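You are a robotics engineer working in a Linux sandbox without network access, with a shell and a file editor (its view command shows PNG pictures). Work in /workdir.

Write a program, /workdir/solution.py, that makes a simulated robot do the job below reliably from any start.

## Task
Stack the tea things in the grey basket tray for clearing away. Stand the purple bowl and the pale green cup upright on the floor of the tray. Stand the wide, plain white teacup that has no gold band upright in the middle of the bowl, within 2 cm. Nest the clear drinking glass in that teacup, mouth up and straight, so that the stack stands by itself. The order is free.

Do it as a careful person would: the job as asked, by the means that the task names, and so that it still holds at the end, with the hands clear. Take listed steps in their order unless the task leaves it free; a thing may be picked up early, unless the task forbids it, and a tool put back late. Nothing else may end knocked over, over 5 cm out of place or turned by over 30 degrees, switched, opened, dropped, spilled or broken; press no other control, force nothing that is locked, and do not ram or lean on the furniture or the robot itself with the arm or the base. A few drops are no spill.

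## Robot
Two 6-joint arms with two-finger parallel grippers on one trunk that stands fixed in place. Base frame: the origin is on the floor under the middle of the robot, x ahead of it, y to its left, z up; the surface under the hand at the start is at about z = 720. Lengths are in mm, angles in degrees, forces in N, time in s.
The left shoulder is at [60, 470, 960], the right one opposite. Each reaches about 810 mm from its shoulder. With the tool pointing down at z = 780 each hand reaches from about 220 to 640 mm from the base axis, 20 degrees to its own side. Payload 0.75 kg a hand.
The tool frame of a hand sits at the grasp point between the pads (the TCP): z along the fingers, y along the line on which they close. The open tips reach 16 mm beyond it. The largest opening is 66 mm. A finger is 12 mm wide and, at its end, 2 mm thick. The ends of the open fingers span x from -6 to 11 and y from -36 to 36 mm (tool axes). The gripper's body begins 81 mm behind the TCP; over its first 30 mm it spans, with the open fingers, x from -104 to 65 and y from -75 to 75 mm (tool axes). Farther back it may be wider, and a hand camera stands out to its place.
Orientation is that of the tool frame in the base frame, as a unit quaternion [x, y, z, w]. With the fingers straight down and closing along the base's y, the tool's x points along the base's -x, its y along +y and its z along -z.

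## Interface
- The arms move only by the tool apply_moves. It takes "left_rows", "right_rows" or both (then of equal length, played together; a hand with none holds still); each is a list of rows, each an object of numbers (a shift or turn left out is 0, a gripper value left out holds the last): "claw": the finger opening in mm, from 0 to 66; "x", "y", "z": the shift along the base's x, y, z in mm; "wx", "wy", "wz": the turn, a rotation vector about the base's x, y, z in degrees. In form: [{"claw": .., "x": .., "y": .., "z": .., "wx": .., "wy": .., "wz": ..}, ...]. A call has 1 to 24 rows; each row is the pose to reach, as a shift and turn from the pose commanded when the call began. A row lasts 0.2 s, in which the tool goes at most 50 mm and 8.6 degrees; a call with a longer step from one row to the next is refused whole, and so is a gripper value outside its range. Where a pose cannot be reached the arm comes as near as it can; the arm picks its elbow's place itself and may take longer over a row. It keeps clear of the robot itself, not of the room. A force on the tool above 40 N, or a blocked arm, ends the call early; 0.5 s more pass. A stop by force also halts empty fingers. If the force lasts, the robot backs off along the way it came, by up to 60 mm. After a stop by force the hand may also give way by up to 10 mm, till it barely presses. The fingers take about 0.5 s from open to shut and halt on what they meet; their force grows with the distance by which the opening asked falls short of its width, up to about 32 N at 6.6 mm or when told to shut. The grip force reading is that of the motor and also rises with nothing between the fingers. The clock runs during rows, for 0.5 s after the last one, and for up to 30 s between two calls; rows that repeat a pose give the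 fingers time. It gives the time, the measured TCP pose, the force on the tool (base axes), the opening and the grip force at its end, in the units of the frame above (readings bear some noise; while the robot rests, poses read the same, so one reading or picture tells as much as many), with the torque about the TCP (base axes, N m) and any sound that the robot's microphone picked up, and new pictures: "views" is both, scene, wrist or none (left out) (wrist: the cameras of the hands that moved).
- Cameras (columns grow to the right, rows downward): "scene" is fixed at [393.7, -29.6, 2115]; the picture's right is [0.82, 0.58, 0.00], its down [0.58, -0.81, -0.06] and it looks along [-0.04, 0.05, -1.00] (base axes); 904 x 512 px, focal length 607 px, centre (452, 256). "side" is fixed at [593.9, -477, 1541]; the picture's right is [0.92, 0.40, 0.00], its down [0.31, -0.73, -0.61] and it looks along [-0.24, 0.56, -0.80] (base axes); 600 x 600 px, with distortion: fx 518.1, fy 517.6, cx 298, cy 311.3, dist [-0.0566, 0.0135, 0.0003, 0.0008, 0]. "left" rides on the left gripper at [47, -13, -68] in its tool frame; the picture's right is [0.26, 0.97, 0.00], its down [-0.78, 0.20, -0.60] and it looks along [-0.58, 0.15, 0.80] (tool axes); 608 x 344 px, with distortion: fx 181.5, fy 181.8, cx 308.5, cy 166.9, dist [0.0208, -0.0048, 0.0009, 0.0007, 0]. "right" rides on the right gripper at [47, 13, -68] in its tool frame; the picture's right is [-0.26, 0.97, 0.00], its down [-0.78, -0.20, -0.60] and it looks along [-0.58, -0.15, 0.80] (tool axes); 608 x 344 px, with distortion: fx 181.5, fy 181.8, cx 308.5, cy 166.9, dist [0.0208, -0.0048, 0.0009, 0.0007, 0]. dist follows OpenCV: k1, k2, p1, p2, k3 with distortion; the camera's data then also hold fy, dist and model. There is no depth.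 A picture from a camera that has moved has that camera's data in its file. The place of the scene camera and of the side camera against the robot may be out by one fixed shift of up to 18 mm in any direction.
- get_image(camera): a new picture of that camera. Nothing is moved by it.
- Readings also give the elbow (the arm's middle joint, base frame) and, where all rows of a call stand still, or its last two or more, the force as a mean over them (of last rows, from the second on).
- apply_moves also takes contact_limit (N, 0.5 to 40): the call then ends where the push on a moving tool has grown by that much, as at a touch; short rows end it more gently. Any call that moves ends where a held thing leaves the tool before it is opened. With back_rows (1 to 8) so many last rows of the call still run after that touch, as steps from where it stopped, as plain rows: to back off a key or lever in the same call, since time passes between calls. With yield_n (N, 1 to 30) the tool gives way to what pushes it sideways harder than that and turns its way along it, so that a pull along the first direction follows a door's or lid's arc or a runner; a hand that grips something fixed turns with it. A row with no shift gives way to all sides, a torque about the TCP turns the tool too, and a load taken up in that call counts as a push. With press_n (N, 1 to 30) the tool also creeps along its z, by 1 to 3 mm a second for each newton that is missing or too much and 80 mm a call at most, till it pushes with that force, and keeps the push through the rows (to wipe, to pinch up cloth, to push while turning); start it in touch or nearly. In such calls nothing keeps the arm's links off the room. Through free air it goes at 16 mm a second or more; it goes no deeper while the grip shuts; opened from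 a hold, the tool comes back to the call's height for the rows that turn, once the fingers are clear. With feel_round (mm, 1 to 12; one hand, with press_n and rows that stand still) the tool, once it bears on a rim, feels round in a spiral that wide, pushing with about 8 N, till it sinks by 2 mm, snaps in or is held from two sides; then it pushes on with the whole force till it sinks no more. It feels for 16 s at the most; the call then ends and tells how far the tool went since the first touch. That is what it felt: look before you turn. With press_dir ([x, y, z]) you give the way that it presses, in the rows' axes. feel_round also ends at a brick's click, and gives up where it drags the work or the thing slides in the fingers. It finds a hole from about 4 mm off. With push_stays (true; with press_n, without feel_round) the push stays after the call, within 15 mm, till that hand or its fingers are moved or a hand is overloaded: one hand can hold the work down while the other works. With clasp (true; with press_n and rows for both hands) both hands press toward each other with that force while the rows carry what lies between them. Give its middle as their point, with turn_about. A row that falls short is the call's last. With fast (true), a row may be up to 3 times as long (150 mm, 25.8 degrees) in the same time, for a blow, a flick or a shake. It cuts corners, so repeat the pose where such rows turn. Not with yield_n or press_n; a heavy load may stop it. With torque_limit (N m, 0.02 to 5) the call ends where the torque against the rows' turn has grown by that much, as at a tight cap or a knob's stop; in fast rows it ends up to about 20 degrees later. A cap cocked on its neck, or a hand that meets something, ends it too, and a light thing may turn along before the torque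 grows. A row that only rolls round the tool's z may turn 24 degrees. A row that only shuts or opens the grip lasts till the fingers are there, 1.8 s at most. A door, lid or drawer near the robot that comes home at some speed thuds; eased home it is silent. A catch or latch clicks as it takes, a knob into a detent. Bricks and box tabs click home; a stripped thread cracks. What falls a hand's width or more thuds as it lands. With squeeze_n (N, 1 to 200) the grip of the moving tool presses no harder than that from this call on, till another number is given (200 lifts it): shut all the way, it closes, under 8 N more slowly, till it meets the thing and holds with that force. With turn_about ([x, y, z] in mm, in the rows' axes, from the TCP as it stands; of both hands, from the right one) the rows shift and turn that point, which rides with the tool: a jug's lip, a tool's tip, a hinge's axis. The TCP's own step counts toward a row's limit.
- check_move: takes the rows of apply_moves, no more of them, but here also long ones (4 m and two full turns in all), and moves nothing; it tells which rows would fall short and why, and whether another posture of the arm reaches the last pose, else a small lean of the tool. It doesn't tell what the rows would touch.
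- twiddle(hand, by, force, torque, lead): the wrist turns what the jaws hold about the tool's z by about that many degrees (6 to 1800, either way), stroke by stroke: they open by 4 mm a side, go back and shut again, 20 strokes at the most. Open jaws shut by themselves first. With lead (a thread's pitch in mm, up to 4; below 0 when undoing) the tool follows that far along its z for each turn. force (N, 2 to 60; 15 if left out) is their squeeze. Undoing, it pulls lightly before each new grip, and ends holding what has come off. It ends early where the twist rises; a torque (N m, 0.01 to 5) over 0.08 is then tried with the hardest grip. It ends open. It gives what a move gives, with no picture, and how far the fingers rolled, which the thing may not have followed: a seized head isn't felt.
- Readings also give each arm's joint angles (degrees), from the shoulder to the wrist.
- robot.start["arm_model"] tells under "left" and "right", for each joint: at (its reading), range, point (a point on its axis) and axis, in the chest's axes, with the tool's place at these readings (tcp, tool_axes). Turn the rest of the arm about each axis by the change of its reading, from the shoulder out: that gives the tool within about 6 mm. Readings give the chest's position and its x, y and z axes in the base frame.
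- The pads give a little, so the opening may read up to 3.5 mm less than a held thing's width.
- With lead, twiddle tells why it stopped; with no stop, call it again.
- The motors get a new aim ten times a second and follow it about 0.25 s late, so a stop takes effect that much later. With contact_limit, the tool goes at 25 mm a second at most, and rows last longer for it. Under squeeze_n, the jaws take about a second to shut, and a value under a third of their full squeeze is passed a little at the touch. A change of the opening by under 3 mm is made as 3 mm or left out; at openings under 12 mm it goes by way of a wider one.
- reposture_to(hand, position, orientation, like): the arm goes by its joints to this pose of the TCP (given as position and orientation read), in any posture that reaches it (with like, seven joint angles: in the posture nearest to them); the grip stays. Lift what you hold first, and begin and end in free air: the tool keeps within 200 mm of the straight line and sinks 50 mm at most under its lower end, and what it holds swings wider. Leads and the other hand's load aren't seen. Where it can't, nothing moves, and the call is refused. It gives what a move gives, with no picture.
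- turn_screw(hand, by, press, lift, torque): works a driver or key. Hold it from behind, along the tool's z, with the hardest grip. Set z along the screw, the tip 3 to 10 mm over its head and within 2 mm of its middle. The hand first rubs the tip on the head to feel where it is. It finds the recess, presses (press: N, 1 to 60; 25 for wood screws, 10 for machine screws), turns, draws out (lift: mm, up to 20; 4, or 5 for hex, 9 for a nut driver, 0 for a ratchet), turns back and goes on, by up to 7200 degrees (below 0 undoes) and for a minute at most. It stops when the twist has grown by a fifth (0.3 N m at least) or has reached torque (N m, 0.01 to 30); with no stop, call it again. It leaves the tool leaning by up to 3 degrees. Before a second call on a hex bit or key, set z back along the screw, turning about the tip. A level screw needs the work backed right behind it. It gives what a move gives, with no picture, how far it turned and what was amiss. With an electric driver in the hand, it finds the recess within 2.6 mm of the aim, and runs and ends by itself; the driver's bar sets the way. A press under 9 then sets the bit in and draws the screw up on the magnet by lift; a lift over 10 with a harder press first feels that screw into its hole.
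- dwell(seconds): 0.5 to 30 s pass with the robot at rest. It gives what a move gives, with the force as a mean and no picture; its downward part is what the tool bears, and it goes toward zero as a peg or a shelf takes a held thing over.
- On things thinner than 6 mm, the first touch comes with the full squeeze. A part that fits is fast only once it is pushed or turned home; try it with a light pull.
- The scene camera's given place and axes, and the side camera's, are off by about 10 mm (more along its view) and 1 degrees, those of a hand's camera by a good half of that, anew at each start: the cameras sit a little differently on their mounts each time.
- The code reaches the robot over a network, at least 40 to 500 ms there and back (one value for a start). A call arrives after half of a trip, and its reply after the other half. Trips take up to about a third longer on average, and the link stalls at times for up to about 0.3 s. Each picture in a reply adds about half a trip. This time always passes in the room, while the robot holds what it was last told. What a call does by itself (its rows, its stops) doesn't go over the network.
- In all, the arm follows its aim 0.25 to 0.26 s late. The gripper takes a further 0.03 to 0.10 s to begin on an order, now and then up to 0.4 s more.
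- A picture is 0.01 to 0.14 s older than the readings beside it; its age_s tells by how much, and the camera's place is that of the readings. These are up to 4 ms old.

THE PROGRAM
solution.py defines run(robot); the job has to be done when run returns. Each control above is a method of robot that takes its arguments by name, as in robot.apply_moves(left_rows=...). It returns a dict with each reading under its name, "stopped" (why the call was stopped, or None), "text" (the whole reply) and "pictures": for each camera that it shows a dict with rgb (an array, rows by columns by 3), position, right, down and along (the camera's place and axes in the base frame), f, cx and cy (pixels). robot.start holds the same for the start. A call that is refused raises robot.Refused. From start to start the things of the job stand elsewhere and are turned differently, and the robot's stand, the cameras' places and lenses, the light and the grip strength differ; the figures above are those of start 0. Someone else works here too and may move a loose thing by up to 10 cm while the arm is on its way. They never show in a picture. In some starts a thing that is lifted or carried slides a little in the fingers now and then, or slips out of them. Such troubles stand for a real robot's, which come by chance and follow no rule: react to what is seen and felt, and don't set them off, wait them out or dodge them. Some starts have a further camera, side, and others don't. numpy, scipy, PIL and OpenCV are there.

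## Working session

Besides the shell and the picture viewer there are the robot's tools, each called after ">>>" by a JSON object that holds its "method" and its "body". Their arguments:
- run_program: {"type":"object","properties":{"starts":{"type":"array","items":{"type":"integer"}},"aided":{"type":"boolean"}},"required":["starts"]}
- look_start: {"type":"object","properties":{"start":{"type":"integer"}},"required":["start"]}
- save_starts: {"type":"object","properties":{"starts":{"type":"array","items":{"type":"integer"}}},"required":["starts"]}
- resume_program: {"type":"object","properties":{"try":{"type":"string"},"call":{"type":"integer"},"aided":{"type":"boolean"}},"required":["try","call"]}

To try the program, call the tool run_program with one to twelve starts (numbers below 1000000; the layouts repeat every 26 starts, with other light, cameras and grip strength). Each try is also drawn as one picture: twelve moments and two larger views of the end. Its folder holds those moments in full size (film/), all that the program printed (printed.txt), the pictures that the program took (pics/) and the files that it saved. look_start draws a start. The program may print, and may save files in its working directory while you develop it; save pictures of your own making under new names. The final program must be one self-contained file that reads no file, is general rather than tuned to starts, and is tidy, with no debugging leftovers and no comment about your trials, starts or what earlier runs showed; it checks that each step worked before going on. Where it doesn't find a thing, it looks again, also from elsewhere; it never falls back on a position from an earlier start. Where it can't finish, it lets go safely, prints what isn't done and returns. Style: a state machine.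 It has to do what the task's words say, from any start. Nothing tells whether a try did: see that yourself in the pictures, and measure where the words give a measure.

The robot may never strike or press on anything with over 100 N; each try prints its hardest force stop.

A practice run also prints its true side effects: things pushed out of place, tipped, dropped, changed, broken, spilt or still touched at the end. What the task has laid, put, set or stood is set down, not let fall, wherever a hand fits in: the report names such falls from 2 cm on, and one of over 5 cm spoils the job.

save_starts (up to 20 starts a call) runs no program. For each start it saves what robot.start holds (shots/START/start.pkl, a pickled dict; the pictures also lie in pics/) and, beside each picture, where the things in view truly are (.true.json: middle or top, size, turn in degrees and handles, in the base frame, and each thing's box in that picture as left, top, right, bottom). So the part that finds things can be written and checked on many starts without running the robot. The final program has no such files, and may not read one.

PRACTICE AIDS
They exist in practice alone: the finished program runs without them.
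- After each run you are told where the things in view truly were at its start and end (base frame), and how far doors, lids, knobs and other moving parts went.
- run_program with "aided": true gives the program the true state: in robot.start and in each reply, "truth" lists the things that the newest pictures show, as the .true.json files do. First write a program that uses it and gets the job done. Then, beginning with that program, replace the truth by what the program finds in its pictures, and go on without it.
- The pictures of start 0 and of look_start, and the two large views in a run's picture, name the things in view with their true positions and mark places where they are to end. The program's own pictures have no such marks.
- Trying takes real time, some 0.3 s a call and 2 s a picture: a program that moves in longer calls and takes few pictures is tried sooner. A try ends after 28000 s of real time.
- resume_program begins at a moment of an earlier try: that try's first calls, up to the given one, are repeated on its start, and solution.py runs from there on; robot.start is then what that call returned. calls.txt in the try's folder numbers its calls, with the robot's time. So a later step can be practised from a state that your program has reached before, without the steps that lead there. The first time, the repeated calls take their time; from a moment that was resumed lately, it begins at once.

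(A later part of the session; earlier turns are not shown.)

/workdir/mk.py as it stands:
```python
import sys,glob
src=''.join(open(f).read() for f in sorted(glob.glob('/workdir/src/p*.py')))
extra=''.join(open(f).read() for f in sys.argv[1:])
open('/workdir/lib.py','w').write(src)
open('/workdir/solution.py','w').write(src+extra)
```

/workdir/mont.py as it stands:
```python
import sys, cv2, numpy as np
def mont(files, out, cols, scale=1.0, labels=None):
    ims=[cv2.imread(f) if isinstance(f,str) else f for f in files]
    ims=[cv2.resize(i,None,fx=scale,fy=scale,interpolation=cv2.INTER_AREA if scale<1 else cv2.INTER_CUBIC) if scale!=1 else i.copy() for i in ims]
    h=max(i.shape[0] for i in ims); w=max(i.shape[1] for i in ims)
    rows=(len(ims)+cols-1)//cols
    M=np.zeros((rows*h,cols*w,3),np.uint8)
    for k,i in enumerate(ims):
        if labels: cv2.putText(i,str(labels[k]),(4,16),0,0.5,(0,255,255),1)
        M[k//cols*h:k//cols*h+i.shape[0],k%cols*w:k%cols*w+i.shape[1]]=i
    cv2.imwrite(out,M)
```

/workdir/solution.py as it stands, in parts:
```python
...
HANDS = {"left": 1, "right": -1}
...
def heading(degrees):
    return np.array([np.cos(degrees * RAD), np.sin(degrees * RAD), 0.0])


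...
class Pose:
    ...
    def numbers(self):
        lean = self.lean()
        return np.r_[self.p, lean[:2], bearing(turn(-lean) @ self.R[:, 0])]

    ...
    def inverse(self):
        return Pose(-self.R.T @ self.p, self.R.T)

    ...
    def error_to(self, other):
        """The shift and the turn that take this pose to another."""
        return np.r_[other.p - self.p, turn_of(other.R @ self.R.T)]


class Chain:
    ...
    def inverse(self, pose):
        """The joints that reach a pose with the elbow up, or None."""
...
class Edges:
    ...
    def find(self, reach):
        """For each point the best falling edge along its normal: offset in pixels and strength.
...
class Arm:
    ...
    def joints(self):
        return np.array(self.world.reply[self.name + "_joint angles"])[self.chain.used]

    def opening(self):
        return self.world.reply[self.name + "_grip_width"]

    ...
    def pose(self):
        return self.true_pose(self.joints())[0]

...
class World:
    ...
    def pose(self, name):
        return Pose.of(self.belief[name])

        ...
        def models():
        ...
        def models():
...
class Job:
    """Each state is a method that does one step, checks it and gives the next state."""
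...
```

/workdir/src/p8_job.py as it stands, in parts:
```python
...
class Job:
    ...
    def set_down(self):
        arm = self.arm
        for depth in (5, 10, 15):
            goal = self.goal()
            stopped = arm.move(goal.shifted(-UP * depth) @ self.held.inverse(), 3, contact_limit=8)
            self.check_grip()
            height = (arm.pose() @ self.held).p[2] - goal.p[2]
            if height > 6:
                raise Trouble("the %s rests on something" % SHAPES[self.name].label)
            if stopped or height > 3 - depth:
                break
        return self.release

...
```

```bash
cd /workdir && cat > devtools.py <<'EOF'


# ---- dev
import pickle, time
np.set_printoptions(precision=1, suppress=True, linewidth=200)
TRACE=[]; OVER=[]; REC=[None]
def tr(*a): TRACE.append('%3d '%(len(REC[0].log)-1)+' '.join(str(x) for x in a))
class Rec:
    def __init__(s, robot):
        s.r=robot; s.start=robot.start; s.Refused=robot.Refused; s.log=[('start',{},robot.start)]; s.truth={}; s.note(robot.start); REC[0]=s
    def note(s,r):
        for o in r.get('truth') or []:
            k={'purple plastic bowl':'bowl','teacup':'teacup','gold-banded cup':'cup','drinking glass':'glass','grey basket tray':'tray'}.get(o['name'])
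            if k and 'centre' in o and not (k=='cup' and o['centre'][0]>680): s.truth[k]=o
    def __getattr__(s,name):
        f=getattr(s.r,name)
        def call(**kw):
            try: r=f(**kw)
            except s.Refused as e: s.log.append((name,kw,str(e))); raise
            s.log.append((name,kw,{k:v for k,v in r.items() if k!='arm_model'})); s.note(r); return r
        return call
    def t(s,k):
        o=s.truth.get(k)
        if not o: return ''
        p=np.r_[o['centre'][:2],o['foot_top_z'][0]]-{'teacup':12.5,'cup':14.5}.get(k,0)*heading(o['yaw'])
        return 'TRUE %s tilt %s yaw %s'%(p,o['tilt'],o['yaw'])
def hook(cls,name,after):
    f=getattr(cls,name)
    def g(s,*a,**k):
        r=f(s,*a,**k); after(s,r,*a,**k); return r
    g.__name__=name; setattr(cls,name,g)
def on_move(s,r,pose,speed=32,*a,**k):
    tr('  move',s.name,pose.p,'v',speed,'err',pose.error_to(s.pose()),'F',np.array(s.world.reply[s.name+'_wrist_force']),'w',s.opening(),'elb %.0f j6 %.0f lead %.1f'%(s.joints()[2],s.joints()[5],s.lead),r or '')
hook(Arm,'move',on_move)
_fit=fit
def fit(belief,models,**k):
    r=_fit(belief,models,**k); m=models()
    if m:
        v=next(iter(m.values()))[0].view; pts=[]
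        for n,(e,_) in m.items():
            o,st=e.find(3); pts.append(np.c_[e.pixels,(np.abs(o)<1.3)&(st>3)])
        OVER.append((v.index,v.name,np.vstack(pts).astype(np.float32)))
        tr('  fit#%d'%(len(OVER)-1),v.name,' '.join('%s %d/%.2f'%(n,x.count,x.support) for n,x in r.items()))
    return r
def on_view(s,r,camera): r.index=len(REC[0].log)-1
hook(World,'view',on_view)
hook(World,'locate',lambda s,r,name,views: tr(' locate',name,len(views),r,s.belief[name],REC[0].t(name)))
hook(World,'fit_held',lambda s,r,view,name,held: tr(' held',name,None if r is None else (held.inverse()@r).numbers(),s.belief[name],REC[0].t(name)))
hook(Job,'look_at',lambda s,r,name: tr(' at',name,s.world.belief[name],REC[0].t(name)))
def state(name):
    f=getattr(Job,name)
    def g(s):
        tr('==',name,s.name,'cpu %.0f'%time.process_time())
        try: r=f(s)
        except Exception as e: tr('!! TROUBLE',name,e); raise
        if name=='calibrate': tr([(s.world.belief[h+' joints'],s.world.belief[h+' mount']) for h in HANDS])
        if name in('release','take','set_down'): tr(' w',s.arm.opening(),REC[0].t(s.name))
        return r
    g.__name__=name; setattr(Job,name,g)
for n in 'survey calibrate choose approach take lift carry lower set_down release check recover put_back finish'.split():
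    if hasattr(Job,n): state(n)
def run(robot):
    robot=Rec(robot)
    try: Job(robot).run()
    finally:
        open('trace.txt','w').write('\n'.join(TRACE)+'\n'); pickle.dump(OVER,open('over.pkl','wb')); pickle.dump(robot.log,open('log.pkl','wb'))
EOF
cat > replay.py <<'EOF'
import sys,pickle,glob,os
sys.path.insert(0,'/workdir')
import solution as S
class Done(BaseException): pass
class Fake:
    class Refused(Exception): pass
    def __init__(s,d): s.log=pickle.load(open(d+'/log.pkl','rb')); s.start=s.log[0][2]; s.i=0
    def __getattr__(s,name):
        def call(**kw):
            s.i+=1
            if s.i>=len(s.log) or s.log[s.i][0]!=name: raise Done()
            if isinstance(s.log[s.i][2],str): raise s.Refused(s.log[s.i][2])
            return s.log[s.i][2]
        return call
def rundir(a): return sorted(glob.glob('/workdir/runs/%s*'%a))[-1]
if __name__=='__main__':
    f=Fake(rundir(sys.argv[1])); os.makedirs('/workdir/runs/rep',exist_ok=True); os.chdir('/workdir/runs/rep')
    try: S.run(f)
    except Done: print('diverged/ended at',f.i,'of',len(f.log))
EOF
cat > ov.py <<'EOF'
import sys,pickle,glob,numpy as np,cv2
from mont import mont
d=sorted(glob.glob('/workdir/runs/%s*'%sys.argv[1]))[-1]; L=pickle.load(open(d+'/log.pkl','rb')); O=pickle.load(open(d+'/over.pkl','rb'))
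cols=int(sys.argv[2]); sc=float(sys.argv[3]); ims=[]
for a in sys.argv[4:]:
    ks=[int(k) for k in a.split('+')]; i,c,_=O[ks[0]]
    im=((L[i][2]['pictures'][c]['rgb'][...,::-1]/255.)**.7*255).astype(np.uint8); im=cv2.resize(im,None,fx=sc,fy=sc,interpolation=cv2.INTER_CUBIC)
    for k in ks:
        for u,v,h in O[k][2]: cv2.circle(im,(int((u+.5)*sc),int((v+.5)*sc)),1,(0,255,0) if h else (0,0,255),-1)
    ims.append(im)
mont(ims,'/workdir/v/a.png',cols,1,sys.argv[4:])
EOF
python3 mk.py devtools.py && time python3 replay.py 010 && cat runs/rep/trace.txt | cut -c1-200
```

```text
set_down: the purple bowl rests on something
Not done: the purple bowl is not in its place.
Not done: the pale green cup is not in its place.
Not done: the white teacup is not in its place.
Not done: the drinking glass is not in its place.
  0 == survey None cpu 0
  1   move left [ 270.  450. 1040.] v 32 err [ 0.1  0.3  4.9 -0.9 -0.1 -0. ] F [11.2 -2.   7.2] w 66.0 elb 120 j6 4 lead -0.7 
  2   move right [ 270. -450. 1040.] v 32 err [ 0.1 -0.6  7.9  0.9 -0.7  0.1] F [11.6  1.8  4.3] w 66.0 elb 119 j6 4 lead -0.2 
  3   fit#0 scene tray 136/1.00
  3  locate tray 1 True [458.3 -30.6 720.    0.    0.   89.2] TRUE [441. -38. 720.] tilt 0 yaw -91.0
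  3 == calibrate None cpu 2
  4   move left [388.3  57.4 992. ] v 32 err [  0.7   1.6 -13.2   0.8   1.    0.6] F [-18.5  23.5  -8.4] w 52.0 elb 48 j6 0 lead 0.3 
  5   fit#1 left -1 42/0.93 1 41/0.63
  5   fit#2 left tray 115/1.00
  6   move left [377.5  43.8 874.8] v 32 err [-2.4  2.9 -7.7  0.4  1.1 -0. ] F [-6.6 11.   2.4] w 52.0 elb 51 j6 -34 lead 0.9 
  7   fit#3 left -1 42/1.00 1 41/1.00
  7   fit#4 left tray 182/1.00
  9   move left [434.8  24.1 898.5] v 32 err [ -2.4   0.3 -27.2   1.9   3.2  -1.6] F [ 27.4 -25.   -2. ] w 52.0 elb 42 j6 93 lead -1.2 
 10   fit#5 left -1 42/0.93 1 41/0.80
 10   fit#6 left tray 85/1.00
 11   move left [365.9  39.9 924.8] v 32 err [ 3.2  0.5  5.  -0.6  1.6  0.6] F [ 21.8 -26.3   2.4] w 52.0 elb 48 j6 50 lead -1.2 
 12   fit#7 left -1 42/0.98 1 41/0.34
 12   fit#8 left tray 126/1.00
 13   move left [ 270.  450. 1040.] v 32 err [ 0.  -3.4 14.2 -1.2 -1.1 -0.9] F [12.9 -3.2  5.9] w 52.0 elb 118 j6 2 lead 0.0 
 14   move right [389.1 -94.7 992. ] v 32 err [  1.5   0.4 -12.7  -0.7   0.8   0. ] F [-12.6 -16.5  -5. ] w 52.0 elb 61 j6 -0 lead -0.2 
 15   fit#9 right -1 44/0.66 1 48/0.83
 15   fit#10 right tray 110/1.00
 16   move right [410.7 -73.1 874.8] v 32 err [ -1.8  -5.  -11.4  -1.    1.1  -0.2] F [-14.7 -18.7  -0.4] w 52.0 elb 52 j6 -32 lead 0.5 
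 17   fit#11 right -1 44/0.93 1 48/0.98
 17   fit#12 right tray 150/0.97
 19   move right [458.9 -72.2 898.5] v 32 err [-0.4  4.3 -7.3 -2.8  1.2  1. ] F [23.3 18.4 -1.7] w 52.0 elb 51 j6 95 lead -1.2 
 20   fit#13 right -1 44/0.45 1 49/0.02
 20   fit#14 right tray 122/1.00
 21   move right [401.8 -66.1 924.8] v 32 err [ 1.8 -0.3  0.8  0.7  1.8 -0.4] F [10.  10.  -3.7] w 52.0 elb 48 j6 53 lead -1.1 
 22   fit#15 right -1 44/0.75 1 48/0.62
 22   fit#16 right tray 110/1.00
 23   move right [ 270. -450. 1040.] v 32 err [ 1.5  4.3 16.   1.4 -1.   0.7] F [11.1  3.   3.3] w 52.0 elb 118 j6 5 lead -0.4 
 23 [(array([-1.3, -0.1,  0.1,  2.3,  1.5,  2.5]), array([ 4.4, -0.1, -3.7, -0.3, -0.2, -0.1])), (array([-0.1, -0.1,  0.3,  0.4, -0.2, -0.5]), array([-1.7, -4.1, -0.7, -0.3,  0.4,  0. ]))]
 23 == choose None cpu 3
 24   fit#17 scene tray 136/1.00
 25   fit#18 side tray 167/0.97
 25   fit#19 left bowl 0/0.00
 25   fit#20 left bowl 0/0.00
 25   fit#21 left bowl 0/0.00
 25   fit#22 left bowl 87/1.00
 25   fit#23 right bowl 0/0.00
 25   fit#24 right bowl 9/0.44
 25   fit#25 right bowl 0/0.00
 25   fit#26 right bowl 0/0.00
 25   fit#27 scene bowl 63/1.00
 25   fit#28 side bowl 49/1.00
 25  locate bowl 10 True [321.  320.6 720.    0.    0.    0. ] TRUE [323. 320. 720.] tilt 0 yaw -24.0
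 25   fit#29 left teacup 48/0.96
 25   fit#30 left teacup 44/0.84
 25   fit#31 left teacup 57/0.91
 25   fit#32 left teacup 11/0.82
 25   fit#33 right teacup 17/0.88
 25   fit#34 right teacup 35/0.69
 25   fit#35 right teacup 0/0.00
 25   fit#36 right teacup 31/1.00
 25   fit#37 scene teacup 29/1.00
 25   fit#38 side teacup 34/0.94
 25  locate teacup 10 True [518.6 191.5 720.1   0.    0.  -92. ] TRUE [520.  190.5 720. ] tilt 0 yaw -90.0
 25   fit#39 left cup 0/0.00
 25   fit#40 left cup 32/1.00
 25   fit#41 left cup 0/0.00
 25   fit#42 left cup 41/1.00
 25   fit#43 right cup 34/0.97
 25   fit#44 right cup 0/0.00
 25   fit#45 right cup 28/1.00
 25   fit#46 right cup 21/0.90
 25   fit#47 scene cup 24/0.71
 25   fit#48 side cup 39/0.90
 25  locate cup 10 True [ 433.8 -288.9  720.1    0.     0.   -88. ] TRUE [ 435.  -289.5  720. ] tilt 0 yaw -90.0
 25   fit#49 left glass 0/0.00
 25   fit#50 left glass 21/0.86
 25   fit#51 left glass 0/0.00
 25   fit#52 left glass 0/0.00
 25   fit#53 right glass 0/0.00
 25   fit#54 right glass 0/0.00
 25   fit#55 right glass 0/0.00
 25   fit#56 right glass 172/0.41
 25   fit#57 scene glass 61/0.64
 25   fit#58 side glass 99/0.49
 25  locate glass 10 True [ 316.3 -288.9  719.9   -0.     0.    -0. ] TRUE [ 320. -290.  720.] tilt 0 yaw -90.0
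 25 == approach bowl cpu 6
 27   move left [396.3 290.6 930. ] v 32 err [-4.8  4.5 -7.   0.   1.9  0.4] F [-14.1   8.8  -2.5] w 40.0 elb 94 j6 -86 lead 0.5 
 28   fit#59 left bowl 84/1.00 teacup 41/1.00
 28  at bowl [319.8 321.4 720.    0.   -0.    0. ] TRUE [323. 320. 720.] tilt 0 yaw -24.0
 29   move left [409.9 286.  855.2] v 20 err [ 2.  -2.7  2.  -0.4  0.1 -0.3] F [3.8 0.2 5.7] w 40.0 elb 95 j6 -86 lead 0.8 
 30   move left [409.9 286.  855.2] v 20 err [-0.4 -1.9 -1.3 -0.1  0.3 -0.2] F [10.5 -5.6 -2.8] w 40.0 elb 95 j6 -86 lead -1.0 
 31   fit#60 left tray 67/0.93 bowl 90/1.00 teacup 37/1.00
 31  at bowl [319.9 320.4 720.    0.   -0.    0. ] TRUE [323. 320. 720.] tilt 0 yaw -24.0
 32   move left [403.2 287.5 824.1] v 20 err [-0.7  1.4 -1.2  0.3 -0.   0.2] F [2.4 0.  5.5] w 40.0 elb 99 j6 -86 lead 1.0 
 33   fit#61 left tray 51/0.78 bowl 102/1.00 teacup 37/1.00
 33  at bowl [320.  320.5 720.1   0.   -0.    0. ] TRUE [323. 320. 720.] tilt 0 yaw -24.0
 33 == take bowl cpu 7
 34   move left [395.2 290.5 787.1] v 8 err [ 0.5  1.1 -0.7  0.2 -0.2  0.4] F [ 3.6 -1.9  5. ] w 40.0 elb 102 j6 -86 lead 1.0 
 35   fit#62 left bowl 79/1.00 teacup 49/1.00
 35  at bowl [320.2 320.7 720.1   0.   -0.    0. ] TRUE [323. 320. 720.] tilt 0 yaw -24.0
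 36  w 4.8 TRUE [327. 327. 720.] tilt 0 yaw -30.0
 36 == lift bowl cpu 7
 37   move left [394.5 291.  811.2] v 7 err [-2.   0.6 -4.6  0.   0.4 -0.3] F [-3.   1.8 -9.3] w 3.6 elb 102 j6 -86 lead -1.0 
 38   fit#63 left teacup 70/1.00
 38   fit#64 left bowl 86/1.00
 38  held bowl [10.3  2.7 -5.3 -1.5 -4.5 -3.9] [326.9 324.5 735.   -1.   -4.1  -3.8] TRUE [327. 325. 727.] tilt 4 yaw -29.0
 38 == carry bowl cpu 7
 39   move left [397.4 290.1 875.5] v 14 err [ 1.9  0.5 -0.7  0.1 -0.  -0. ] F [ -2.9   0.6 -10.2] w 3.6 elb 94 j6 -86 lead -1.0 
 41   move left [424.5  46.5 875.5] v 18 err [-1.7  3.5 -9.6  3.2  1.2 -0.1] F [-18.7  18.4  -0.2] w 3.6 elb 57 j6 7 lead -0.9 
 42   fit#65 left tray 50/1.00 teacup 98/0.98
 42   fit#66 left bowl 85/1.00
 42  held bowl [ 1.2 -0.3 -0.7  0.3 -0.6  0. ] [374.   -8.2 797.3   3.8   1.3  75. ] TRUE [376. -11. 788.] tilt 4 yaw 50.0
 42  at tray [439.9 -37.9 719.9  -0.    0.   89.5] TRUE [441. -38. 720.] tilt 0 yaw -91.0
 42 == lower bowl cpu 7
 43   move left [423.7  45.8 864.5] v 10 err [ -1.6  -2.  -14.    1.1   0.7   0. ] F [ 15.4 -15.6  -2.4] w 3.6 elb 61 j6 4 lead -1.2 
 44   move left [423.7  45.8 864.5] v 10 err [ 0.8  0.9 -3.3  0.1  0.  -0. ] F [ 20.4 -19.9  -3.3] w 3.6 elb 62 j6 4 lead -1.2 
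 45   fit#67 left tray 50/1.00 teacup 83/0.95
 45   fit#68 left bowl 86/1.00
 45  held bowl [-0.6 -0.2 -0.2  0.   0.2  0.2] [377.9 -16.  794.6  -0.1   0.1  75.2] TRUE [379. -16. 794.] tilt 0 yaw 51.0
 46   move left [423.9  45.8 824.5] v 10 err [ 0.3  3.1 -1.6 -0.1 -0.   0.5] F [-7.1  5.4  2. ] w 3.6 elb 65 j6 2 lead 1.2 
 47   move left [423.9  45.8 824.5] v 10 err [-1.8  1.9 -3.4  0.2  0.4  0. ] F [-18.2  17.6   0.1] w 3.6 elb 64 j6 2 lead 1.1 
 48   move left [423.9  45.8 824.5] v 10 err [ 0.1 -0.3  0.7 -0.   0.3 -0.3] F [-18.   17.5   0.4] w 3.6 elb 63 j6 2 lead 0.9 
 49   fit#69 left tray 53/1.00 teacup 75/0.93
 49   fit#70 left bowl 86/1.00
 49  held bowl [-0.1 -0.7  0.5 -0.1  0.1  0.3] [377.3 -17.  759.5  -0.1   0.2  75.1] TRUE [379. -17. 759.] tilt 0 yaw 50.0
 50   move left [423.8  45.7 801. ] v 10 err [ 2.2 -1.1  0.5 -0.3 -0.4  0.1] F [1.2 1.4 4.1] w 3.6 elb 64 j6 1 lead 1.1 
 51   move left [423.8  45.7 801. ] v 10 err [-0.5  0.3 -2.6  0.2  0.1  0. ] F [-8.6  8.7  2.4] w 3.6 elb 64 j6 1 lead 0.8 
 52   fit#71 left tray 66/1.00 teacup 71/0.92
 52   fit#72 left bowl 85/1.00
 52  held bowl [ 0.3 -0.1 -0.2 -0.1  0.1 -0.1] [376.7 -15.8 731.6   0.2   0.1  74.8] TRUE [378. -16. 731.] tilt 0 yaw 50.0
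 52 == set_down bowl cpu 8
 53   move left [423.3  45.5 784.2] v 3 err [-1.1  0.5 12.8  0.4  0.1 -0.2] F [-11.4  10.    0.7] w 3.6 elb 64 j6 1 lead 0.0 stopped in row 3 (left hand): the force on the tool changed by as much as w
 53 !! TROUBLE set_down the purple bowl rests on something
 53 == recover bowl cpu 8
real	0m5.796s
user	0m7.809s
sys	0m0.268s
```

```bash
cd /workdir && python3 - <<'EOF'
s=open('src/p8_job.py').read()
s=s.replace("@ self.held.inverse(), 3, contact_limit=8)","@ self.held.inverse(), 4)")
open('src/p8_job.py','w').write(s)
EOF
python3 mk.py devtools.py
```

```text
(no output)
```

>>> {"method": "run_program", "body": {"starts": [0], "aided": true}}

```text
start 0: the program ran to its end; ended at 315 s after 174 calls; force stops 0; side effects: none; picture: runs/011_start0/film.png
truly, at the start (base frame, mm): purple plastic bowl middle [323.0, 320.0, 760.0], turned -24.0 degrees; grey basket tray top [441.0, -38.0, 723.0], turned -91.0 degrees; gold-banded cup middle [435.0, -304.0, 755.0], turned -90.0 degrees; teacup middle [520.0, 178.0, 751.0], turned -90.0 degrees; purple tub top [323.0, 320.0, 724.0], turned -24.0 degrees; drinking glass middle [320.0, -290.0, 774.0], turned -90.0 degrees; teacup top [520.0, 190.0, 727.0], turned -90.0 degrees; grey basket tray middle [441.0, -38.0, 754.0], turned -91.0 degrees
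truly, at the end (base frame, mm): purple plastic bowl middle [379.0, -17.0, 763.0], turned 49.0 degrees; grey basket tray top [442.0, -38.0, 723.0], turned -91.0 degrees; gold-banded cup middle [538.0, -75.0, 758.0], turned 23.0 degrees; teacup middle [379.0, -21.0, 758.0], turned -116.0 degrees; purple tub top [379.0, -17.0, 727.0], turned 49.0 degrees; drinking glass middle [382.0, -11.0, 793.0], turned 32.0 degrees; teacup top [384.0, -10.0, 734.0], turned -116.0 degrees; pink tea box lid middle [520.0, -455.0, 765.0], turned 25.0 degrees; left zip lip middle [231.0, -645.0, 723.0], turned -86.0 degrees; pink tea box middle [520.0, -455.0, 743.0], turned 25.0 degrees; clear zip bag middle [298.0, -700.0, 727.0]; middle zip lip middle [235.0, -705.0, 723.0], turned -86.0 degrees; pink sugar box lid middle [565.0, -550.0, 765.0], turned 28.0 degrees; pink sugar box middle [565.0, -550.0, 743.0], turned 28.0 degrees; bag clip arm middle [482.0, -664.0, 725.0], turned to 0.0 degrees (shut 0.0, open 70.0)
truly, parts that move: bag clip catch turns from 0 (shut) to 35 (open) degrees: -0 at the start, -0 to -0 on the way, -0 at the end; bag clip arm turns from 0 (shut) to 70 (open) degrees: 0 at the start, 0 to 0 on the way, 0 at the end
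```

```bash
cd /workdir && d=$(ls -d runs/0* | tail -1); echo $d; awk '$1>=52' $d/trace.txt | cut -c1-170
```

```text
runs/011_start0
 52   fit#71 left tray 57/1.00 teacup 68/0.85
 52   fit#72 left bowl 86/1.00
 52  held bowl [ 0.3  0.3 -0.8  0.  -0.1 -0.3] [376.3 -17.9 734.2   0.    0.1  74.5] TRUE [377. -17. 734.] tilt 0 yaw 49.0
 52 == set_down bowl cpu 6
 53   move left [424.1  45.2 784.7] v 4 err [-0.6 -0.9  5.  -0.2 -0.1 -0.1] F [ 2.6 -1.  11.2] w 3.6 elb 65 j6 -1 lead 1.2 
 53  w 3.6 TRUE [378. -18. 723.] tilt 0 yaw 49.0
 53 == release bowl cpu 6
 55   move left [429.9  57.3 826.6] v 8 err [-0.5 -0.2 -3.4 -0.   0.2 -0.1] F [ 9.7 -9.9 -7.6] w 31.6 elb 65 j6 -1 lead -1.2 
 55  w 31.6 TRUE [378. -18. 723.] tilt 0 yaw 49.0
 55 == check bowl cpu 6
 56   fit#73 left tray 112/1.00 bowl 95/1.00 teacup 54/0.96
 56  at bowl [376.4 -18.7 722.6  -0.1  -0.1  74.9] TRUE [378. -18. 723.] tilt 0 yaw 49.0
 57   move left [429.4  57.  872.7] v 20 err [-0.4  0.9 -0.9  0.3  0.1 -0.1] F [-1.5  1.7 -9.6] w 31.6 elb 62 j6 2 lead -1.2 
 58   fit#74 left tray 104/1.00 bowl 87/1.00 teacup 77/0.95
 58 == choose bowl cpu 6
 59   move left [429.   57.7 890. ] v 20 err [-0.3 -0.4  0.2 -0.1  0.2 -0.2] F [-1.5  1.3 -8.2] w 31.6 elb 60 j6 3 lead -1.2 
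 61   move left [ 270.  450. 1040.] v 32 err [ 6.2 -3.3 19.  -0.3 -2.4 -0.4] F [ 9.6 -2.9  3.6] w 31.6 elb 117 j6 3 lead -0.4 
 62   fit#75 scene tray 136/1.00 bowl 64/1.00 teacup 31/1.00 cup 26/0.69 glass 60/0.73
 63   fit#76 side tray 167/0.97 bowl 68/1.00 teacup 35/0.97 cup 39/0.92 glass 99/0.58
 63 == approach cup cpu 7
 64   move right [ 435.7 -259.   930. ] v 32 err [ -2.6  -5.6 -13.2  -0.7   1.5   0. ] F [-11.6  -7.7  -0.6] w 28.0 elb 92 j6 28 lead 0.0 
 65   fit#77 right tray 30/1.00 bowl 21/1.00 cup 50/0.86 glass 0/0.00
 65  at cup [ 433.9 -289.7  720.2   -0.    -0.   -88. ] TRUE [ 435.  -289.5  720. ] tilt 0 yaw -90.0
 66   move right [ 435.1 -256.9  853.7] v 20 err [ 3.5  2.8 -2.6 -0.4  0.5  0.1] F [2.  0.  6.1] w 28.0 elb 95 j6 29 lead -0.3 
 67   move right [ 435.1 -256.9  853.7] v 20 err [-3.2 -0.7 -9.8 -0.6  1.1  0.1] F [11.4  7.3 -4.1] w 28.0 elb 97 j6 29 lead -1.0 
 68   move right [ 435.1 -256.9  853.7] v 20 err [-1.  -0.1 -0.5 -0.1 -0.1 -0. ] F [13.1  7.7 -5.1] w 28.0 elb 97 j6 29 lead -0.9 
 69   fit#78 right tray 31/1.00 bowl 7/0.71 cup 57/0.88 glass 0/0.00
 69  at cup [ 433.8 -289.2  720.3   -0.    -0.   -88. ] TRUE [ 435.  -289.5  720. ] tilt 0 yaw -90.0
 70   move right [ 435.  -257.   821.8] v 20 err [-0.2  0.1  2.1 -0.  -0.2 -0. ] F [1.6 1.8 5.1] w 28.0 elb 99 j6 29 lead 1.1 
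 71   fit#79 right tray 33/1.00 bowl 8/0.50 cup 66/0.85 glass 0/0.00
 71  at cup [ 433.7 -289.3  720.3   -0.    -0.   -88. ] TRUE [ 435.  -289.5  720. ] tilt 0 yaw -90.0
 71 == take cup cpu 8
 72   move right [ 435.  -257.7  783.8] v 8 err [-3.3 -0.2 -0.3  0.1  0.3  0.2] F [1.3 2.1 5.7] w 28.0 elb 100 j6 29 lead 1.1 
 73   fit#80 right tray 34/1.00 bowl 0/0.00 cup 82/0.90 glass 0/0.00
 73  at cup [ 434.2 -289.3  720.4    0.    -0.   -88. ] TRUE [ 435.  -289.5  720. ] tilt 0 yaw -90.0
 74   move right [ 435.4 -257.8  783.9] v 8 err [-1.4 -1.2 -1.6  0.2 -0.  -0.1] F [-5.8 -1.5  5.4] w 28.0 elb 100 j6 29 lead 1.1 
 75  w 3.6 TRUE [ 434.  -290.5  720. ] tilt 1 yaw -94.0
 75 == lift cup cpu 8
 76   move right [ 434.4 -259.4  806.9] v 7 err [ 1.1  0.4 -4.4 -0.1  0.5 -0.4] F [ -0.9   0.9 -11. ] w 3.6 elb 99 j6 29 lead -1.1 
 77   fit#81 right tray 37/1.00 bowl 0/0.00 glass 0/0.00
 77   fit#82 right cup 62/0.90
 77  held cup [-0.9 -0.2  1.7  0.5  1.1 -0.6] [ 433.4 -290.2  741.5    0.8   -0.1  -88.9] TRUE [ 434.3 -290.6  740. ] tilt 1 yaw -95.0
 77 == carry cup cpu 8
 78   move right [ 435.6 -258.4  910.5] v 14 err [ 1.4 -0.9 -1.4  0.1 -0.1 -0. ] F [  1.6  -0.6 -10.6] w 3.6 elb 92 j6 29 lead -1.0 
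 80   move right [493.5 -95.  910.5] v 18 err [  3.1  -0.1 -10.6  -1.1   3.6  -0.2] F [-24.2 -19.7  -5. ] w 3.6 elb 31 j6 -80 lead -1.2 
 81   fit#83 right tray 98/0.90 bowl 28/1.00 teacup 0/0.00 glass 0/0.00
 81   fit#84 right cup 63/0.89
 81  held cup [-2.7  1.  -1.7 -0.4  2.1  1.2] [519.5 -84.1 835.   -2.5   5.1  31. ] TRUE [523.8 -83.9 831. ] tilt 4 yaw 24.0
 81  at tray [438.2 -37.6 719.7  -0.    0.   89.6] TRUE [441. -38. 720.] tilt 0 yaw -91.0
 81 == lower cup cpu 8
 82   move right [493.7 -94.  859.9] v 10 err [ -4.6  -2.8 -23.5  -1.6   1.9   0.3] F [23.1 20.2 -5. ] w 3.6 elb 52 j6 -78 lead -1.2 
 83   move right [493.7 -94.  859.9] v 10 err [-1.5  0.  -4.1 -0.2  0.3 -0.1] F [ 6.9  6.1 -7.3] w 3.6 elb 52 j6 -78 lead -1.2 
 84   move right [493.7 -94.  859.9] v 10 err [ 0.6  1.9  2.1  0.4 -0.4  0. ] F [22.  19.9 -3.7] w 3.6 elb 51 j6 -78 lead -1.1 
 85   fit#85 right tray 78/0.99 bowl 38/1.00 teacup 0/0.00 glass 0/0.00
 85   fit#86 right cup 61/0.93
 85  held cup [ 0.3 -0.4  1.4 -0.2 -0.3 -0.2] [523.7 -78.2 801.7   0.4  -0.7  29.9] TRUE [524.7 -79.7 800. ] tilt 2 yaw 23.0
 86   move right [493.9 -93.8 818.2] v 10 err [-0.7 -0.5  5.1  0.  -0.6  0. ] F [1.8 1.2 5. ] w 3.6 elb 55 j6 -78 lead 1.2 
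 87   move right [493.9 -93.8 818.2] v 10 err [-2.  -1.2 -1.9 -0.1  0.1  0.1] F [-9.2 -6.4  2.8] w 3.6 elb 55 j6 -78 lead 1.2 
 88   move right [493.9 -93.8 818.2] v 10 err [ 0.6 -0.2 -2.2 -0.1  0.1  0. ] F [-20.3 -16.3   0.3] w 3.6 elb 54 j6 -78 lead 0.9 
 89   fit#87 right tray 68/1.00 bowl 42/1.00 teacup 0/0.00 glass 0/0.00
 89   fit#88 right cup 62/0.95
 89  held cup [-0.2  0.2 -0.6 -0.   0.2  0.2] [522.3 -80.3 754.6  -0.2   0.3  30.3] TRUE [522.7 -81.7 754. ] tilt 1 yaw 23.0
 90   move right [494.2 -94.1 795.8] v 10 err [ 0.2 -0.2 -0.6 -0.2  0.4  0.1] F [2.5 2.3 3.3] w 3.6 elb 55 j6 -78 lead 0.8 
 91   fit#89 right tray 60/1.00 bowl 18/1.00 teacup 0/0.00 glass 0/0.00
 91   fit#90 right cup 61/0.97
 91  held cup [-0.  -0.3 -0.1 -0.  -0.  -0.3] [522.4 -80.8 733.9  -0.3   0.4  29.8] TRUE [522.7 -81.7 734. ] tilt 1 yaw 23.0
 91 == set_down cup cpu 8
 92   move right [494.2 -94.  778.9] v 4 err [ 1.3  0.6  5.3  0.3 -0.2 -0.3] F [ 9.   8.4 12.8] w 3.6 elb 56 j6 -78 lead 1.2 
 92  w 3.6 TRUE [523.7 -80.7 722. ] tilt 2 yaw 23.0
 92 == release cup cpu 8
 94   move right [492.4 -95.7 829.5] v 8 err [ 0.  -1.8 -9.4 -0.   0.1  0.1] F [13.4 12.4 -6. ] w 23.6 elb 56 j6 -78 lead -1.2 
 94  w 23.6 TRUE [524.7 -80.7 723. ] tilt 0 yaw 23.0
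 94 == check cup cpu 8
 95   fit#91 right tray 78/1.00 bowl 24/1.00 teacup 0/0.00 cup 64/1.00 glass 0/0.00
 95  at cup [522.8 -80.7 723.2  -0.    0.   29.7] TRUE [524.7 -80.7 723. ] tilt 0 yaw 23.0
 96   move right [492.  -98.  869.8] v 20 err [-1.3 -0.8 -3.1 -0.3  0.4 -0.1] F [ 0.3  0.7 -8.6] w 23.6 elb 53 j6 -78 lead -1.2 
 97   fit#92 right tray 108/0.95 bowl 30/1.00 teacup 0/0.00 cup 53/1.00 glass 0/0.00
 97 == choose cup cpu 9
 98   move right [490.7 -98.6 890. ] v 20 err [ 1.2  1.   0.2 -0.  -0.  -0. ] F [ 1.3  0.3 -8. ] w 23.6 elb 49 j6 -78 lead -1.2 
100   move right [ 270. -450. 1040.] v 32 err [ 3.9  5.5 20.  -2.3 -0.4  0.7] F [9.1 3.4 3. ] w 23.6 elb 116 j6 9 lead -0.8 
101   fit#93 scene tray 136/1.00 bowl 64/1.00 teacup 31/1.00 cup 24/1.00 glass 61/0.79
102   fit#94 side tray 167/0.97 bowl 68/1.00 teacup 35/0.97 cup 36/1.00 glass 99/0.51
102 == approach teacup cpu 9
103   move left [482.6 169.1 930. ] v 32 err [ -2.    2.2 -14.8   0.5   1.7   0.2] F [-17.7  16.6  -4.5] w 31.6 elb 67 j6 -27 lead -0.1 
104   fit#95 left tray 104/0.85 bowl 64/0.78 teacup 59/1.00 cup 0/0.00
104  at teacup [516.5 189.9 720.1   0.   -0.  -92. ] TRUE [520.  190.5 720. ] tilt 0 yaw -90.0
105   move left [476.  165.7 845.8] v 20 err [ 1.3  0.1 -8.1  0.8  0.5 -0.2] F [ 3.8 -2.8  4.8] w 31.6 elb 74 j6 -25 lead -0.3 
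106   move left [476.  165.7 845.8] v 20 err [ -2.4   2.1 -13.8   1.2   0.9  -0.3] F [ 19.3 -15.   -4. ] w 31.6 elb 75 j6 -24 lead -1.2 
107   move left [476.  165.7 845.8] v 20 err [-2.  -0.9 -1.1 -0.1  0.2 -0.1] F [ 14.7 -13.5  -4.6] w 31.6 elb 75 j6 -25 lead -1.1 
108   fit#96 left tray 109/0.83 bowl 12/0.33 teacup 66/1.00 cup 0/0.00
108   fit#97 left tray 109/0.83 teacup 66/1.00 cup 0/0.00
108  at teacup [516.5 189.6 720.1   0.   -0.  -92. ] TRUE [520.  190.5 720. ] tilt 0 yaw -90.0
109   move left [478.5 166.7 814. ] v 20 err [-1.6 -1.5  1.8 -0.2  0.  -0.3] F [ 3.7 -3.2  5.3] w 31.6 elb 76 j6 -25 lead 1.2 
110   fit#98 left tray 111/0.95 bowl 0/0.00 teacup 75/1.00 cup 0/0.00
110  at teacup [516.5 189.6 720.2   0.   -0.  -92. ] TRUE [520.  190.5 720. ] tilt 0 yaw -90.0
110 == take teacup cpu 10
111   move left [481.4 168.2 776.1] v 8 err [-2.2  3.2 -2.6  0.3  0.4  0. ] F [-8.8  6.9  5.1] w 31.6 elb 77 j6 -24 lead 1.2 
112   fit#99 left tray 82/0.83 bowl 0/0.00 teacup 88/1.00 cup 0/0.00
112  at teacup [516.4 189.4 720.2   0.   -0.  -92. ] TRUE [520.  190.5 720. ] tilt 0 yaw -90.0
113   move left [481.3 168.1 776.1] v 8 err [-0.4  1.7 -2.   0.1  0.2  0.4] F [-9.4  8.   2.8] w 31.6 elb 76 j6 -24 lead 1.0 
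114  w 2.4 TRUE [519.6 190.5 719. ] tilt 1 yaw -88.0
114 == lift teacup cpu 10
115   move left [482.1 169.9 800.1] v 7 err [-2.1  0.7 -5.9  0.1  0.4  0.3] F [ -0.3   0.4 -10. ] w 2.4 elb 76 j6 -24 lead -1.2 
116   fit#100 left tray 89/0.89 bowl 33/0.94 cup 0/0.00
116   fit#101 left teacup 75/1.00
116  held teacup [ 2.5 -0.6 -0.4 -1.2 -1.2 -1.3] [514.1 190.6 738.   -0.7   1.6 -92.7] TRUE [517.6 191.5 735. ] tilt 3 yaw -88.0
116 == carry teacup cpu 10
117   move left [478.7 170.2 877.8] v 14 err [ 3.9 -2.2 -0.3  0.   0.5 -0.2] F [ -0.7   2.4 -11.9] w 2.4 elb 71 j6 -24 lead -1.1 
118   move left [338.4 -14.6 877.8] v 18 err [ 2.4  1.5  1.6 -0.3 -0.5  0.3] F [-11.7  25.7  -3.2] w 2.4 elb 56 j6 -28 lead 1.2 
119   fit#102 left tray 119/1.00 bowl 67/1.00 cup 0/0.00 glass 0/0.00
119   fit#103 left teacup 75/0.99
119  held teacup [-0.1 -0.7 -0.6 -0.5 -0.1  0.3] [ 381.7   -9.8  824.    -0.3   -0.  -119.3] TRUE [383.3  -8.7 823. ] tilt 1 yaw -115.0
119  at bowl [375.6 -17.7 722.5  -0.1  -0.   74.9] TRUE [378. -18. 723.] tilt 0 yaw 49.0
119 == lower teacup cpu 11
120   move left [338.1 -14.1 868.1] v 10 err [ 0.8 -2.5  4.9 -0.5 -0.1 -0.1] F [ 2.6 -4.9  4.7] w 2.4 elb 56 j6 -28 lead 1.2 
121   move left [338.1 -14.1 868.1] v 10 err [-0.5 -0.2 -1.3 -0.1  0.1 -0.2] F [ 2.8 -5.3  5.3] w 2.4 elb 57 j6 -28 lead 1.2 
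122   fit#104 left tray 104/1.00 bowl 66/1.00 cup 0/0.00 glass 0/0.00
122   fit#105 left teacup 75/0.95
122  held teacup [ 0.3 -0.   0.2  0.1 -0.1 -0.1] [ 378.3  -12.7  811.4   -0.2    0.  -120.3] TRUE [380.5 -11.8 811. ] tilt 1 yaw -116.0
123   move left [338.2 -13.9 816.8] v 10 err [-1.1  1.4  0.2  0.   0.1 -0. ] F [ 2.3 -6.   3.9] w 2.4 elb 61 j6 -27 lead 1.2 
124   fit#106 left tray 83/1.00 bowl 92/1.00 cup 13/1.00 glass 0/0.00
124   fit#107 left teacup 74/0.96
124  held teacup [ 0.4  0.2 -0.1  0.1 -0.1 -0.3] [ 376.9  -10.8  761.3   -0.1    0.1 -120.4] TRUE [379.3 -10.7 760. ] tilt 1 yaw -115.0
125   move left [338.2 -14.  794. ] v 10 err [-1.3  0.7 -1.7  0.   0.2 -0.3] F [-0.2  1.1  2.6] w 2.4 elb 61 j6 -26 lead 1.2 
126   fit#108 left tray 89/1.00 bowl 114/1.00 cup 15/1.00 glass 0/0.00
126   fit#109 left teacup 75/1.00
126  held teacup [-0.4 -0.2  0.3 -0.   0.1  0.4] [ 377.   -11.2  736.7    0.1    0.1 -119.9] TRUE [380.3 -10.7 736. ] tilt 1 yaw -115.0
126 == set_down teacup cpu 11
127   move left [338.2 -14.2 776.8] v 4 err [-0.2 -0.2  3.9 -0.2 -0.2  0.3] F [ 0.4 -2.7  5.8] w 2.4 elb 61 j6 -26 lead 1.2 
127  w 2.4 TRUE [381.3 -11.7 727. ] tilt 0 yaw -115.0
127 == release teacup cpu 11
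129   move left [330.9 -14.5 823. ] v 8 err [ 2.9  2.9 -4.5  0.3  0.   0.1] F [-1.   2.4 -8.6] w 20.4 elb 61 j6 -26 lead -1.2 
129  w 20.4 TRUE [381.3 -11.7 727. ] tilt 0 yaw -115.0
129 == check teacup cpu 11
130   fit#110 left tray 85/1.00 bowl 115/1.00 teacup 71/1.00 cup 8/1.00 glass 37/0.76
130  at teacup [ 378.   -12.   727.2    0.2   -0.7 -119.7] TRUE [381.3 -11.7 727. ] tilt 0 yaw -115.0
131   move left [333.9 -11.7 868.8] v 20 err [ 2.  -3.   0.7  0.1 -0.1 -0.1] F [ 1.6 -1.4 -7.6] w 20.4 elb 56 j6 -27 lead -1.2 
132   fit#111 left tray 118/1.00 bowl 97/1.00 teacup 63/1.00 cup 15/0.93 glass 30/0.70
132 == choose teacup cpu 11
133   move left [336.  -14.7 890. ] v 20 err [-0.  -0.8 -0.7 -0.   0.1 -0.2] F [ 0.8 -0.4 -7.9] w 20.4 elb 53 j6 -28 lead -1.2 
135   move left [ 270.  450. 1040.] v 32 err [-0.6 -2.2 22.1  1.2 -2.1  0.3] F [ 1.8 -2.5 -7.5] w 20.4 elb 117 j6 5 lead 0.6 
136   fit#112 scene tray 136/1.00 bowl 64/1.00 teacup 30/1.00 cup 24/1.00 glass 61/0.79
137   fit#113 side tray 167/0.97 bowl 68/1.00 teacup 37/0.97 cup 36/1.00 glass 99/0.56
137 == approach glass cpu 12
138   move right [ 347.7 -268.9  930. ] v 32 err [-1.4 -5.7 -8.7 -1.2  1.9 -0.3] F [-8.9 -6.7  1.4] w 29.6 elb 107 j6 86 lead -0.4 
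139   fit#114 right tray 41/0.76 bowl 0/0.00 teacup 0/0.00 cup 0/0.00 glass 134/0.66
139  at glass [ 320.7 -290.   719.9    0.    -0.     0. ] TRUE [ 320. -290.  720.] tilt 0 yaw -90.0
140   move right [ 352.1 -266.8  888.2] v 20 err [ 3.1  1.2 -5.6 -0.1  0.4 -0.2] F [1.1 0.4 6. ] w 29.6 elb 110 j6 86 lead -0.3 
141   move right [ 352.1 -266.8  888.2] v 20 err [-1.2  0.5 -7.1 -0.8  0.8  0.2] F [11.2  7.2 -4. ] w 29.6 elb 110 j6 86 lead -0.9 
142   move right [ 352.1 -266.8  888.2] v 20 err [-1.2  0.5 -0.8 -0.5  0.3  0.2] F [ 5.9  4.4 -5.7] w 29.6 elb 110 j6 86 lead -0.9 
143   fit#115 right tray 43/0.77 bowl 0/0.00 teacup 0/0.00 cup 0/0.00 glass 143/0.65
143  at glass [ 321.1 -289.8  719.9    0.    -0.     0. ] TRUE [ 320. -290.  720.] tilt 0 yaw -90.0
144   move right [ 350.4 -268.4  856.3] v 20 err [-1.2  0.4  2.   0.3 -0.2 -0.3] F [1.1 1.  4.8] w 29.6 elb 114 j6 86 lead 0.9 
145   fit#116 right tray 35/0.94 bowl 0/0.00 teacup 0/0.00 cup 0/0.00 glass 165/0.67
145  at glass [ 320.8 -288.8  719.9    0.    -0.     0. ] TRUE [ 320. -290.  720.] tilt 0 yaw -90.0
145 == take glass cpu 12
146   move right [ 347.5 -269.5  818.5] v 8 err [ 0.1  0.  -1.2  0.2  0.1  0.2] F [1.1 2.1 5.7] w 29.6 elb 116 j6 86 lead 0.8 
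147   fit#117 right tray 17/1.00 bowl 0/0.00 teacup 0/0.00 cup 0/0.00 glass 217/0.58
147  at glass [ 320.7 -288.7  720.     0.    -0.     0. ] TRUE [ 320. -290.  720.] tilt 0 yaw -90.0
148  w 3.6 TRUE [ 320. -290.  720.] tilt 0 yaw -91.0
148 == lift glass cpu 12
149   move right [ 347.5 -269.7  842.1] v 7 err [-2.6 -3.4 -4.7 -0.3  0.5 -0. ] F [ -0.3   1.9 -11.5] w 3.6 elb 115 j6 85 lead -0.9 
150   fit#118 right tray 20/1.00 bowl 0/0.00 teacup 0/0.00 cup 0/0.00
150   fit#119 right glass 158/0.68
150  held glass [-1.5  3.   2.8  0.9  0.9 -1.4] [ 315.8 -290.   742.4    0.6    1.5   -1.1] TRUE [ 316. -294.  740.] tilt 0 yaw -91.0
150 == carry glass cpu 13
151   move right [ 342.5 -272.1  918.3] v 14 err [ 2.3  1.  -1.  -0.1  0.4 -0.5] F [  2.8   0.4 -10.5] w 3.6 elb 110 j6 87 lead -0.9 
153   move right [349.2   2.1 918.3] v 18 err [  1.2  -2.3 -10.   -1.1   2.6  -0. ] F [-12.5 -23.7  -5. ] w 4.0 elb 50 j6 -11 lead -1.0 
154   fit#120 right tray 102/1.00 bowl 62/1.00 teacup 37/1.00 cup 33/1.00
154   fit#121 right glass 151/0.70
154  held glass [ 7.6 -5.9  1.9 -3.6 -3.7  0. ] [375.5  -7.7 813.5   3.9   1.4 119.7] TRUE [379. -16. 808.] tilt 3 yaw 30.0
154  at teacup [ 378.4  -11.9  727.4    0.1   -0.5 -119.7] TRUE [381.3 -11.7 727. ] tilt 0 yaw -115.0
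154 == lower glass cpu 13
155   move right [349.9   0.6 900.3] v 10 err [ -1.6  -1.8 -20.7  -1.6   1.4   0.2] F [-10.3 -19.8  -3. ] w 4.0 elb 45 j6 -11 lead -1.0 
156   move right [349.9   0.6 900.3] v 10 err [ -1.5  -1.  -20.9  -1.9   1.4   0.1] F [ 3.   3.7 -7.2] w 4.0 elb 44 j6 -11 lead -1.2 
157   move right [349.9   0.6 900.3] v 10 err [-0.1  0.6 -3.5 -0.4  0.1  0.1] F [ 2.9  4.4 -9.2] w 4.0 elb 44 j6 -10 lead -1.2 
158   fit#122 right tray 100/1.00 bowl 61/1.00 teacup 37/1.00 cup 32/0.97
158   fit#123 right glass 153/0.69
158  held glass [-5.2  4.5  0.   2.5  2.8 -0.7] [376.9 -18.3 803.1  -4.1   0.7 119.4] TRUE [381. -16. 797.] tilt 4 yaw 30.0
159   move right [349.9   1.  867. ] v 10 err [-2.4 -0.8  1.8  0.1 -0.2 -0.1] F [13.6 25.8 -3.8] w 3.6 elb 57 j6 -10 lead -0.4 
160   move right [349.9   1.  867. ] v 10 err [-0.6 -1.4  1.2  0.3 -0.3 -0.3] F [-5.2 -7.5 -2.1] w 3.6 elb 57 j6 -10 lead 1.2 
161   fit#124 right tray 85/1.00 bowl 64/1.00 teacup 41/1.00 cup 41/0.98
161   fit#125 right glass 157/0.79
161  held glass [-0.1  3.4 -1.9  1.8  0.2 -0.3] [375.1 -14.7 771.7  -0.7   1.2 119.4] TRUE [380. -14. 771.] tilt 1 yaw 31.0
162   move right [350.2   0.9 845.5] v 10 err [ 3.1  2.7  9.6  0.8 -0.3  0.1] F [1.5 3.  4.1] w 3.6 elb 59 j6 -10 lead 1.2 
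163   move right [350.2   0.9 845.5] v 10 err [ 0.5 -1.6  0.9  0.2  0.1 -0. ] F [2.1 2.5 3.8] w 3.6 elb 61 j6 -10 lead 1.2 
164   fit#126 right tray 78/1.00 bowl 69/1.00 teacup 47/1.00 cup 48/1.00
164   fit#127 right glass 158/0.78
164  held glass [-0.1  0.6  0.3  0.  -0.  -0.6] [378.3 -13.4 750.    0.2   0.2 119.3] TRUE [383. -14. 748.] tilt 1 yaw 32.0
164 == set_down glass cpu 13
165   move right [350.3   1.  828.2] v 4 err [-1.1  1.   5.8  0.2 -0.2 -0.2] F [ -8.9 -15.3   6.3] w 3.6 elb 61 j6 -10 lead 1.2 
165  w 3.6 TRUE [382. -11. 737.] tilt 2 yaw 32.0
165 == release glass cpu 13
167   move right [344.5   2.2 878.8] v 8 err [ 1.3 -0.4 -7.1 -0.8  0.2  0.2] F [ 2.1  1.1 -7.7] w 29.6 elb 58 j6 -10 lead -1.2 
167  w 29.6 TRUE [382. -11. 737.] tilt 2 yaw 32.0
167 == check glass cpu 13
168   fit#128 right tray 96/1.00 bowl 86/1.00 teacup 42/0.26 cup 50/0.98 glass 170/0.58
168   fit#129 right tray 96/1.00 bowl 85/0.99 cup 50/0.98 glass 167/0.53
168  at glass [380.5 -12.3 736.9  -0.9   0.1 119.8] TRUE [382. -11. 737.] tilt 2 yaw 32.0
169   move right [345.5   2.  921.6] v 20 err [ 0.1  0.5 -0.8  0.1 -0.   0.2] F [ 0.6  0.8 -7.3] w 29.6 elb 52 j6 -11 lead -1.2 
170   fit#130 right tray 110/1.00 bowl 84/1.00 teacup 34/0.35 cup 45/0.98 glass 138/0.63
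170   fit#131 right tray 110/1.00 bowl 84/0.99 cup 45/0.98 glass 138/0.62
170 == choose glass cpu 14
172   move right [ 270. -450. 1040.] v 32 err [ 0.3  4.  19.  -0.4 -2.2 -0.2] F [ 6.9  1.9 -0.2] w 29.6 elb 118 j6 7 lead 0.6 
173   fit#132 scene tray 136/1.00 bowl 64/1.00 teacup 30/0.67 cup 24/1.00 glass 52/0.77
174   fit#133 side tray 167/0.97 bowl 68/1.00 teacup 25/0.40 cup 36/1.00 glass 77/0.60
174   fit#134 side tray 167/0.97 bowl 68/1.00 cup 36/1.00 glass 77/0.60
```

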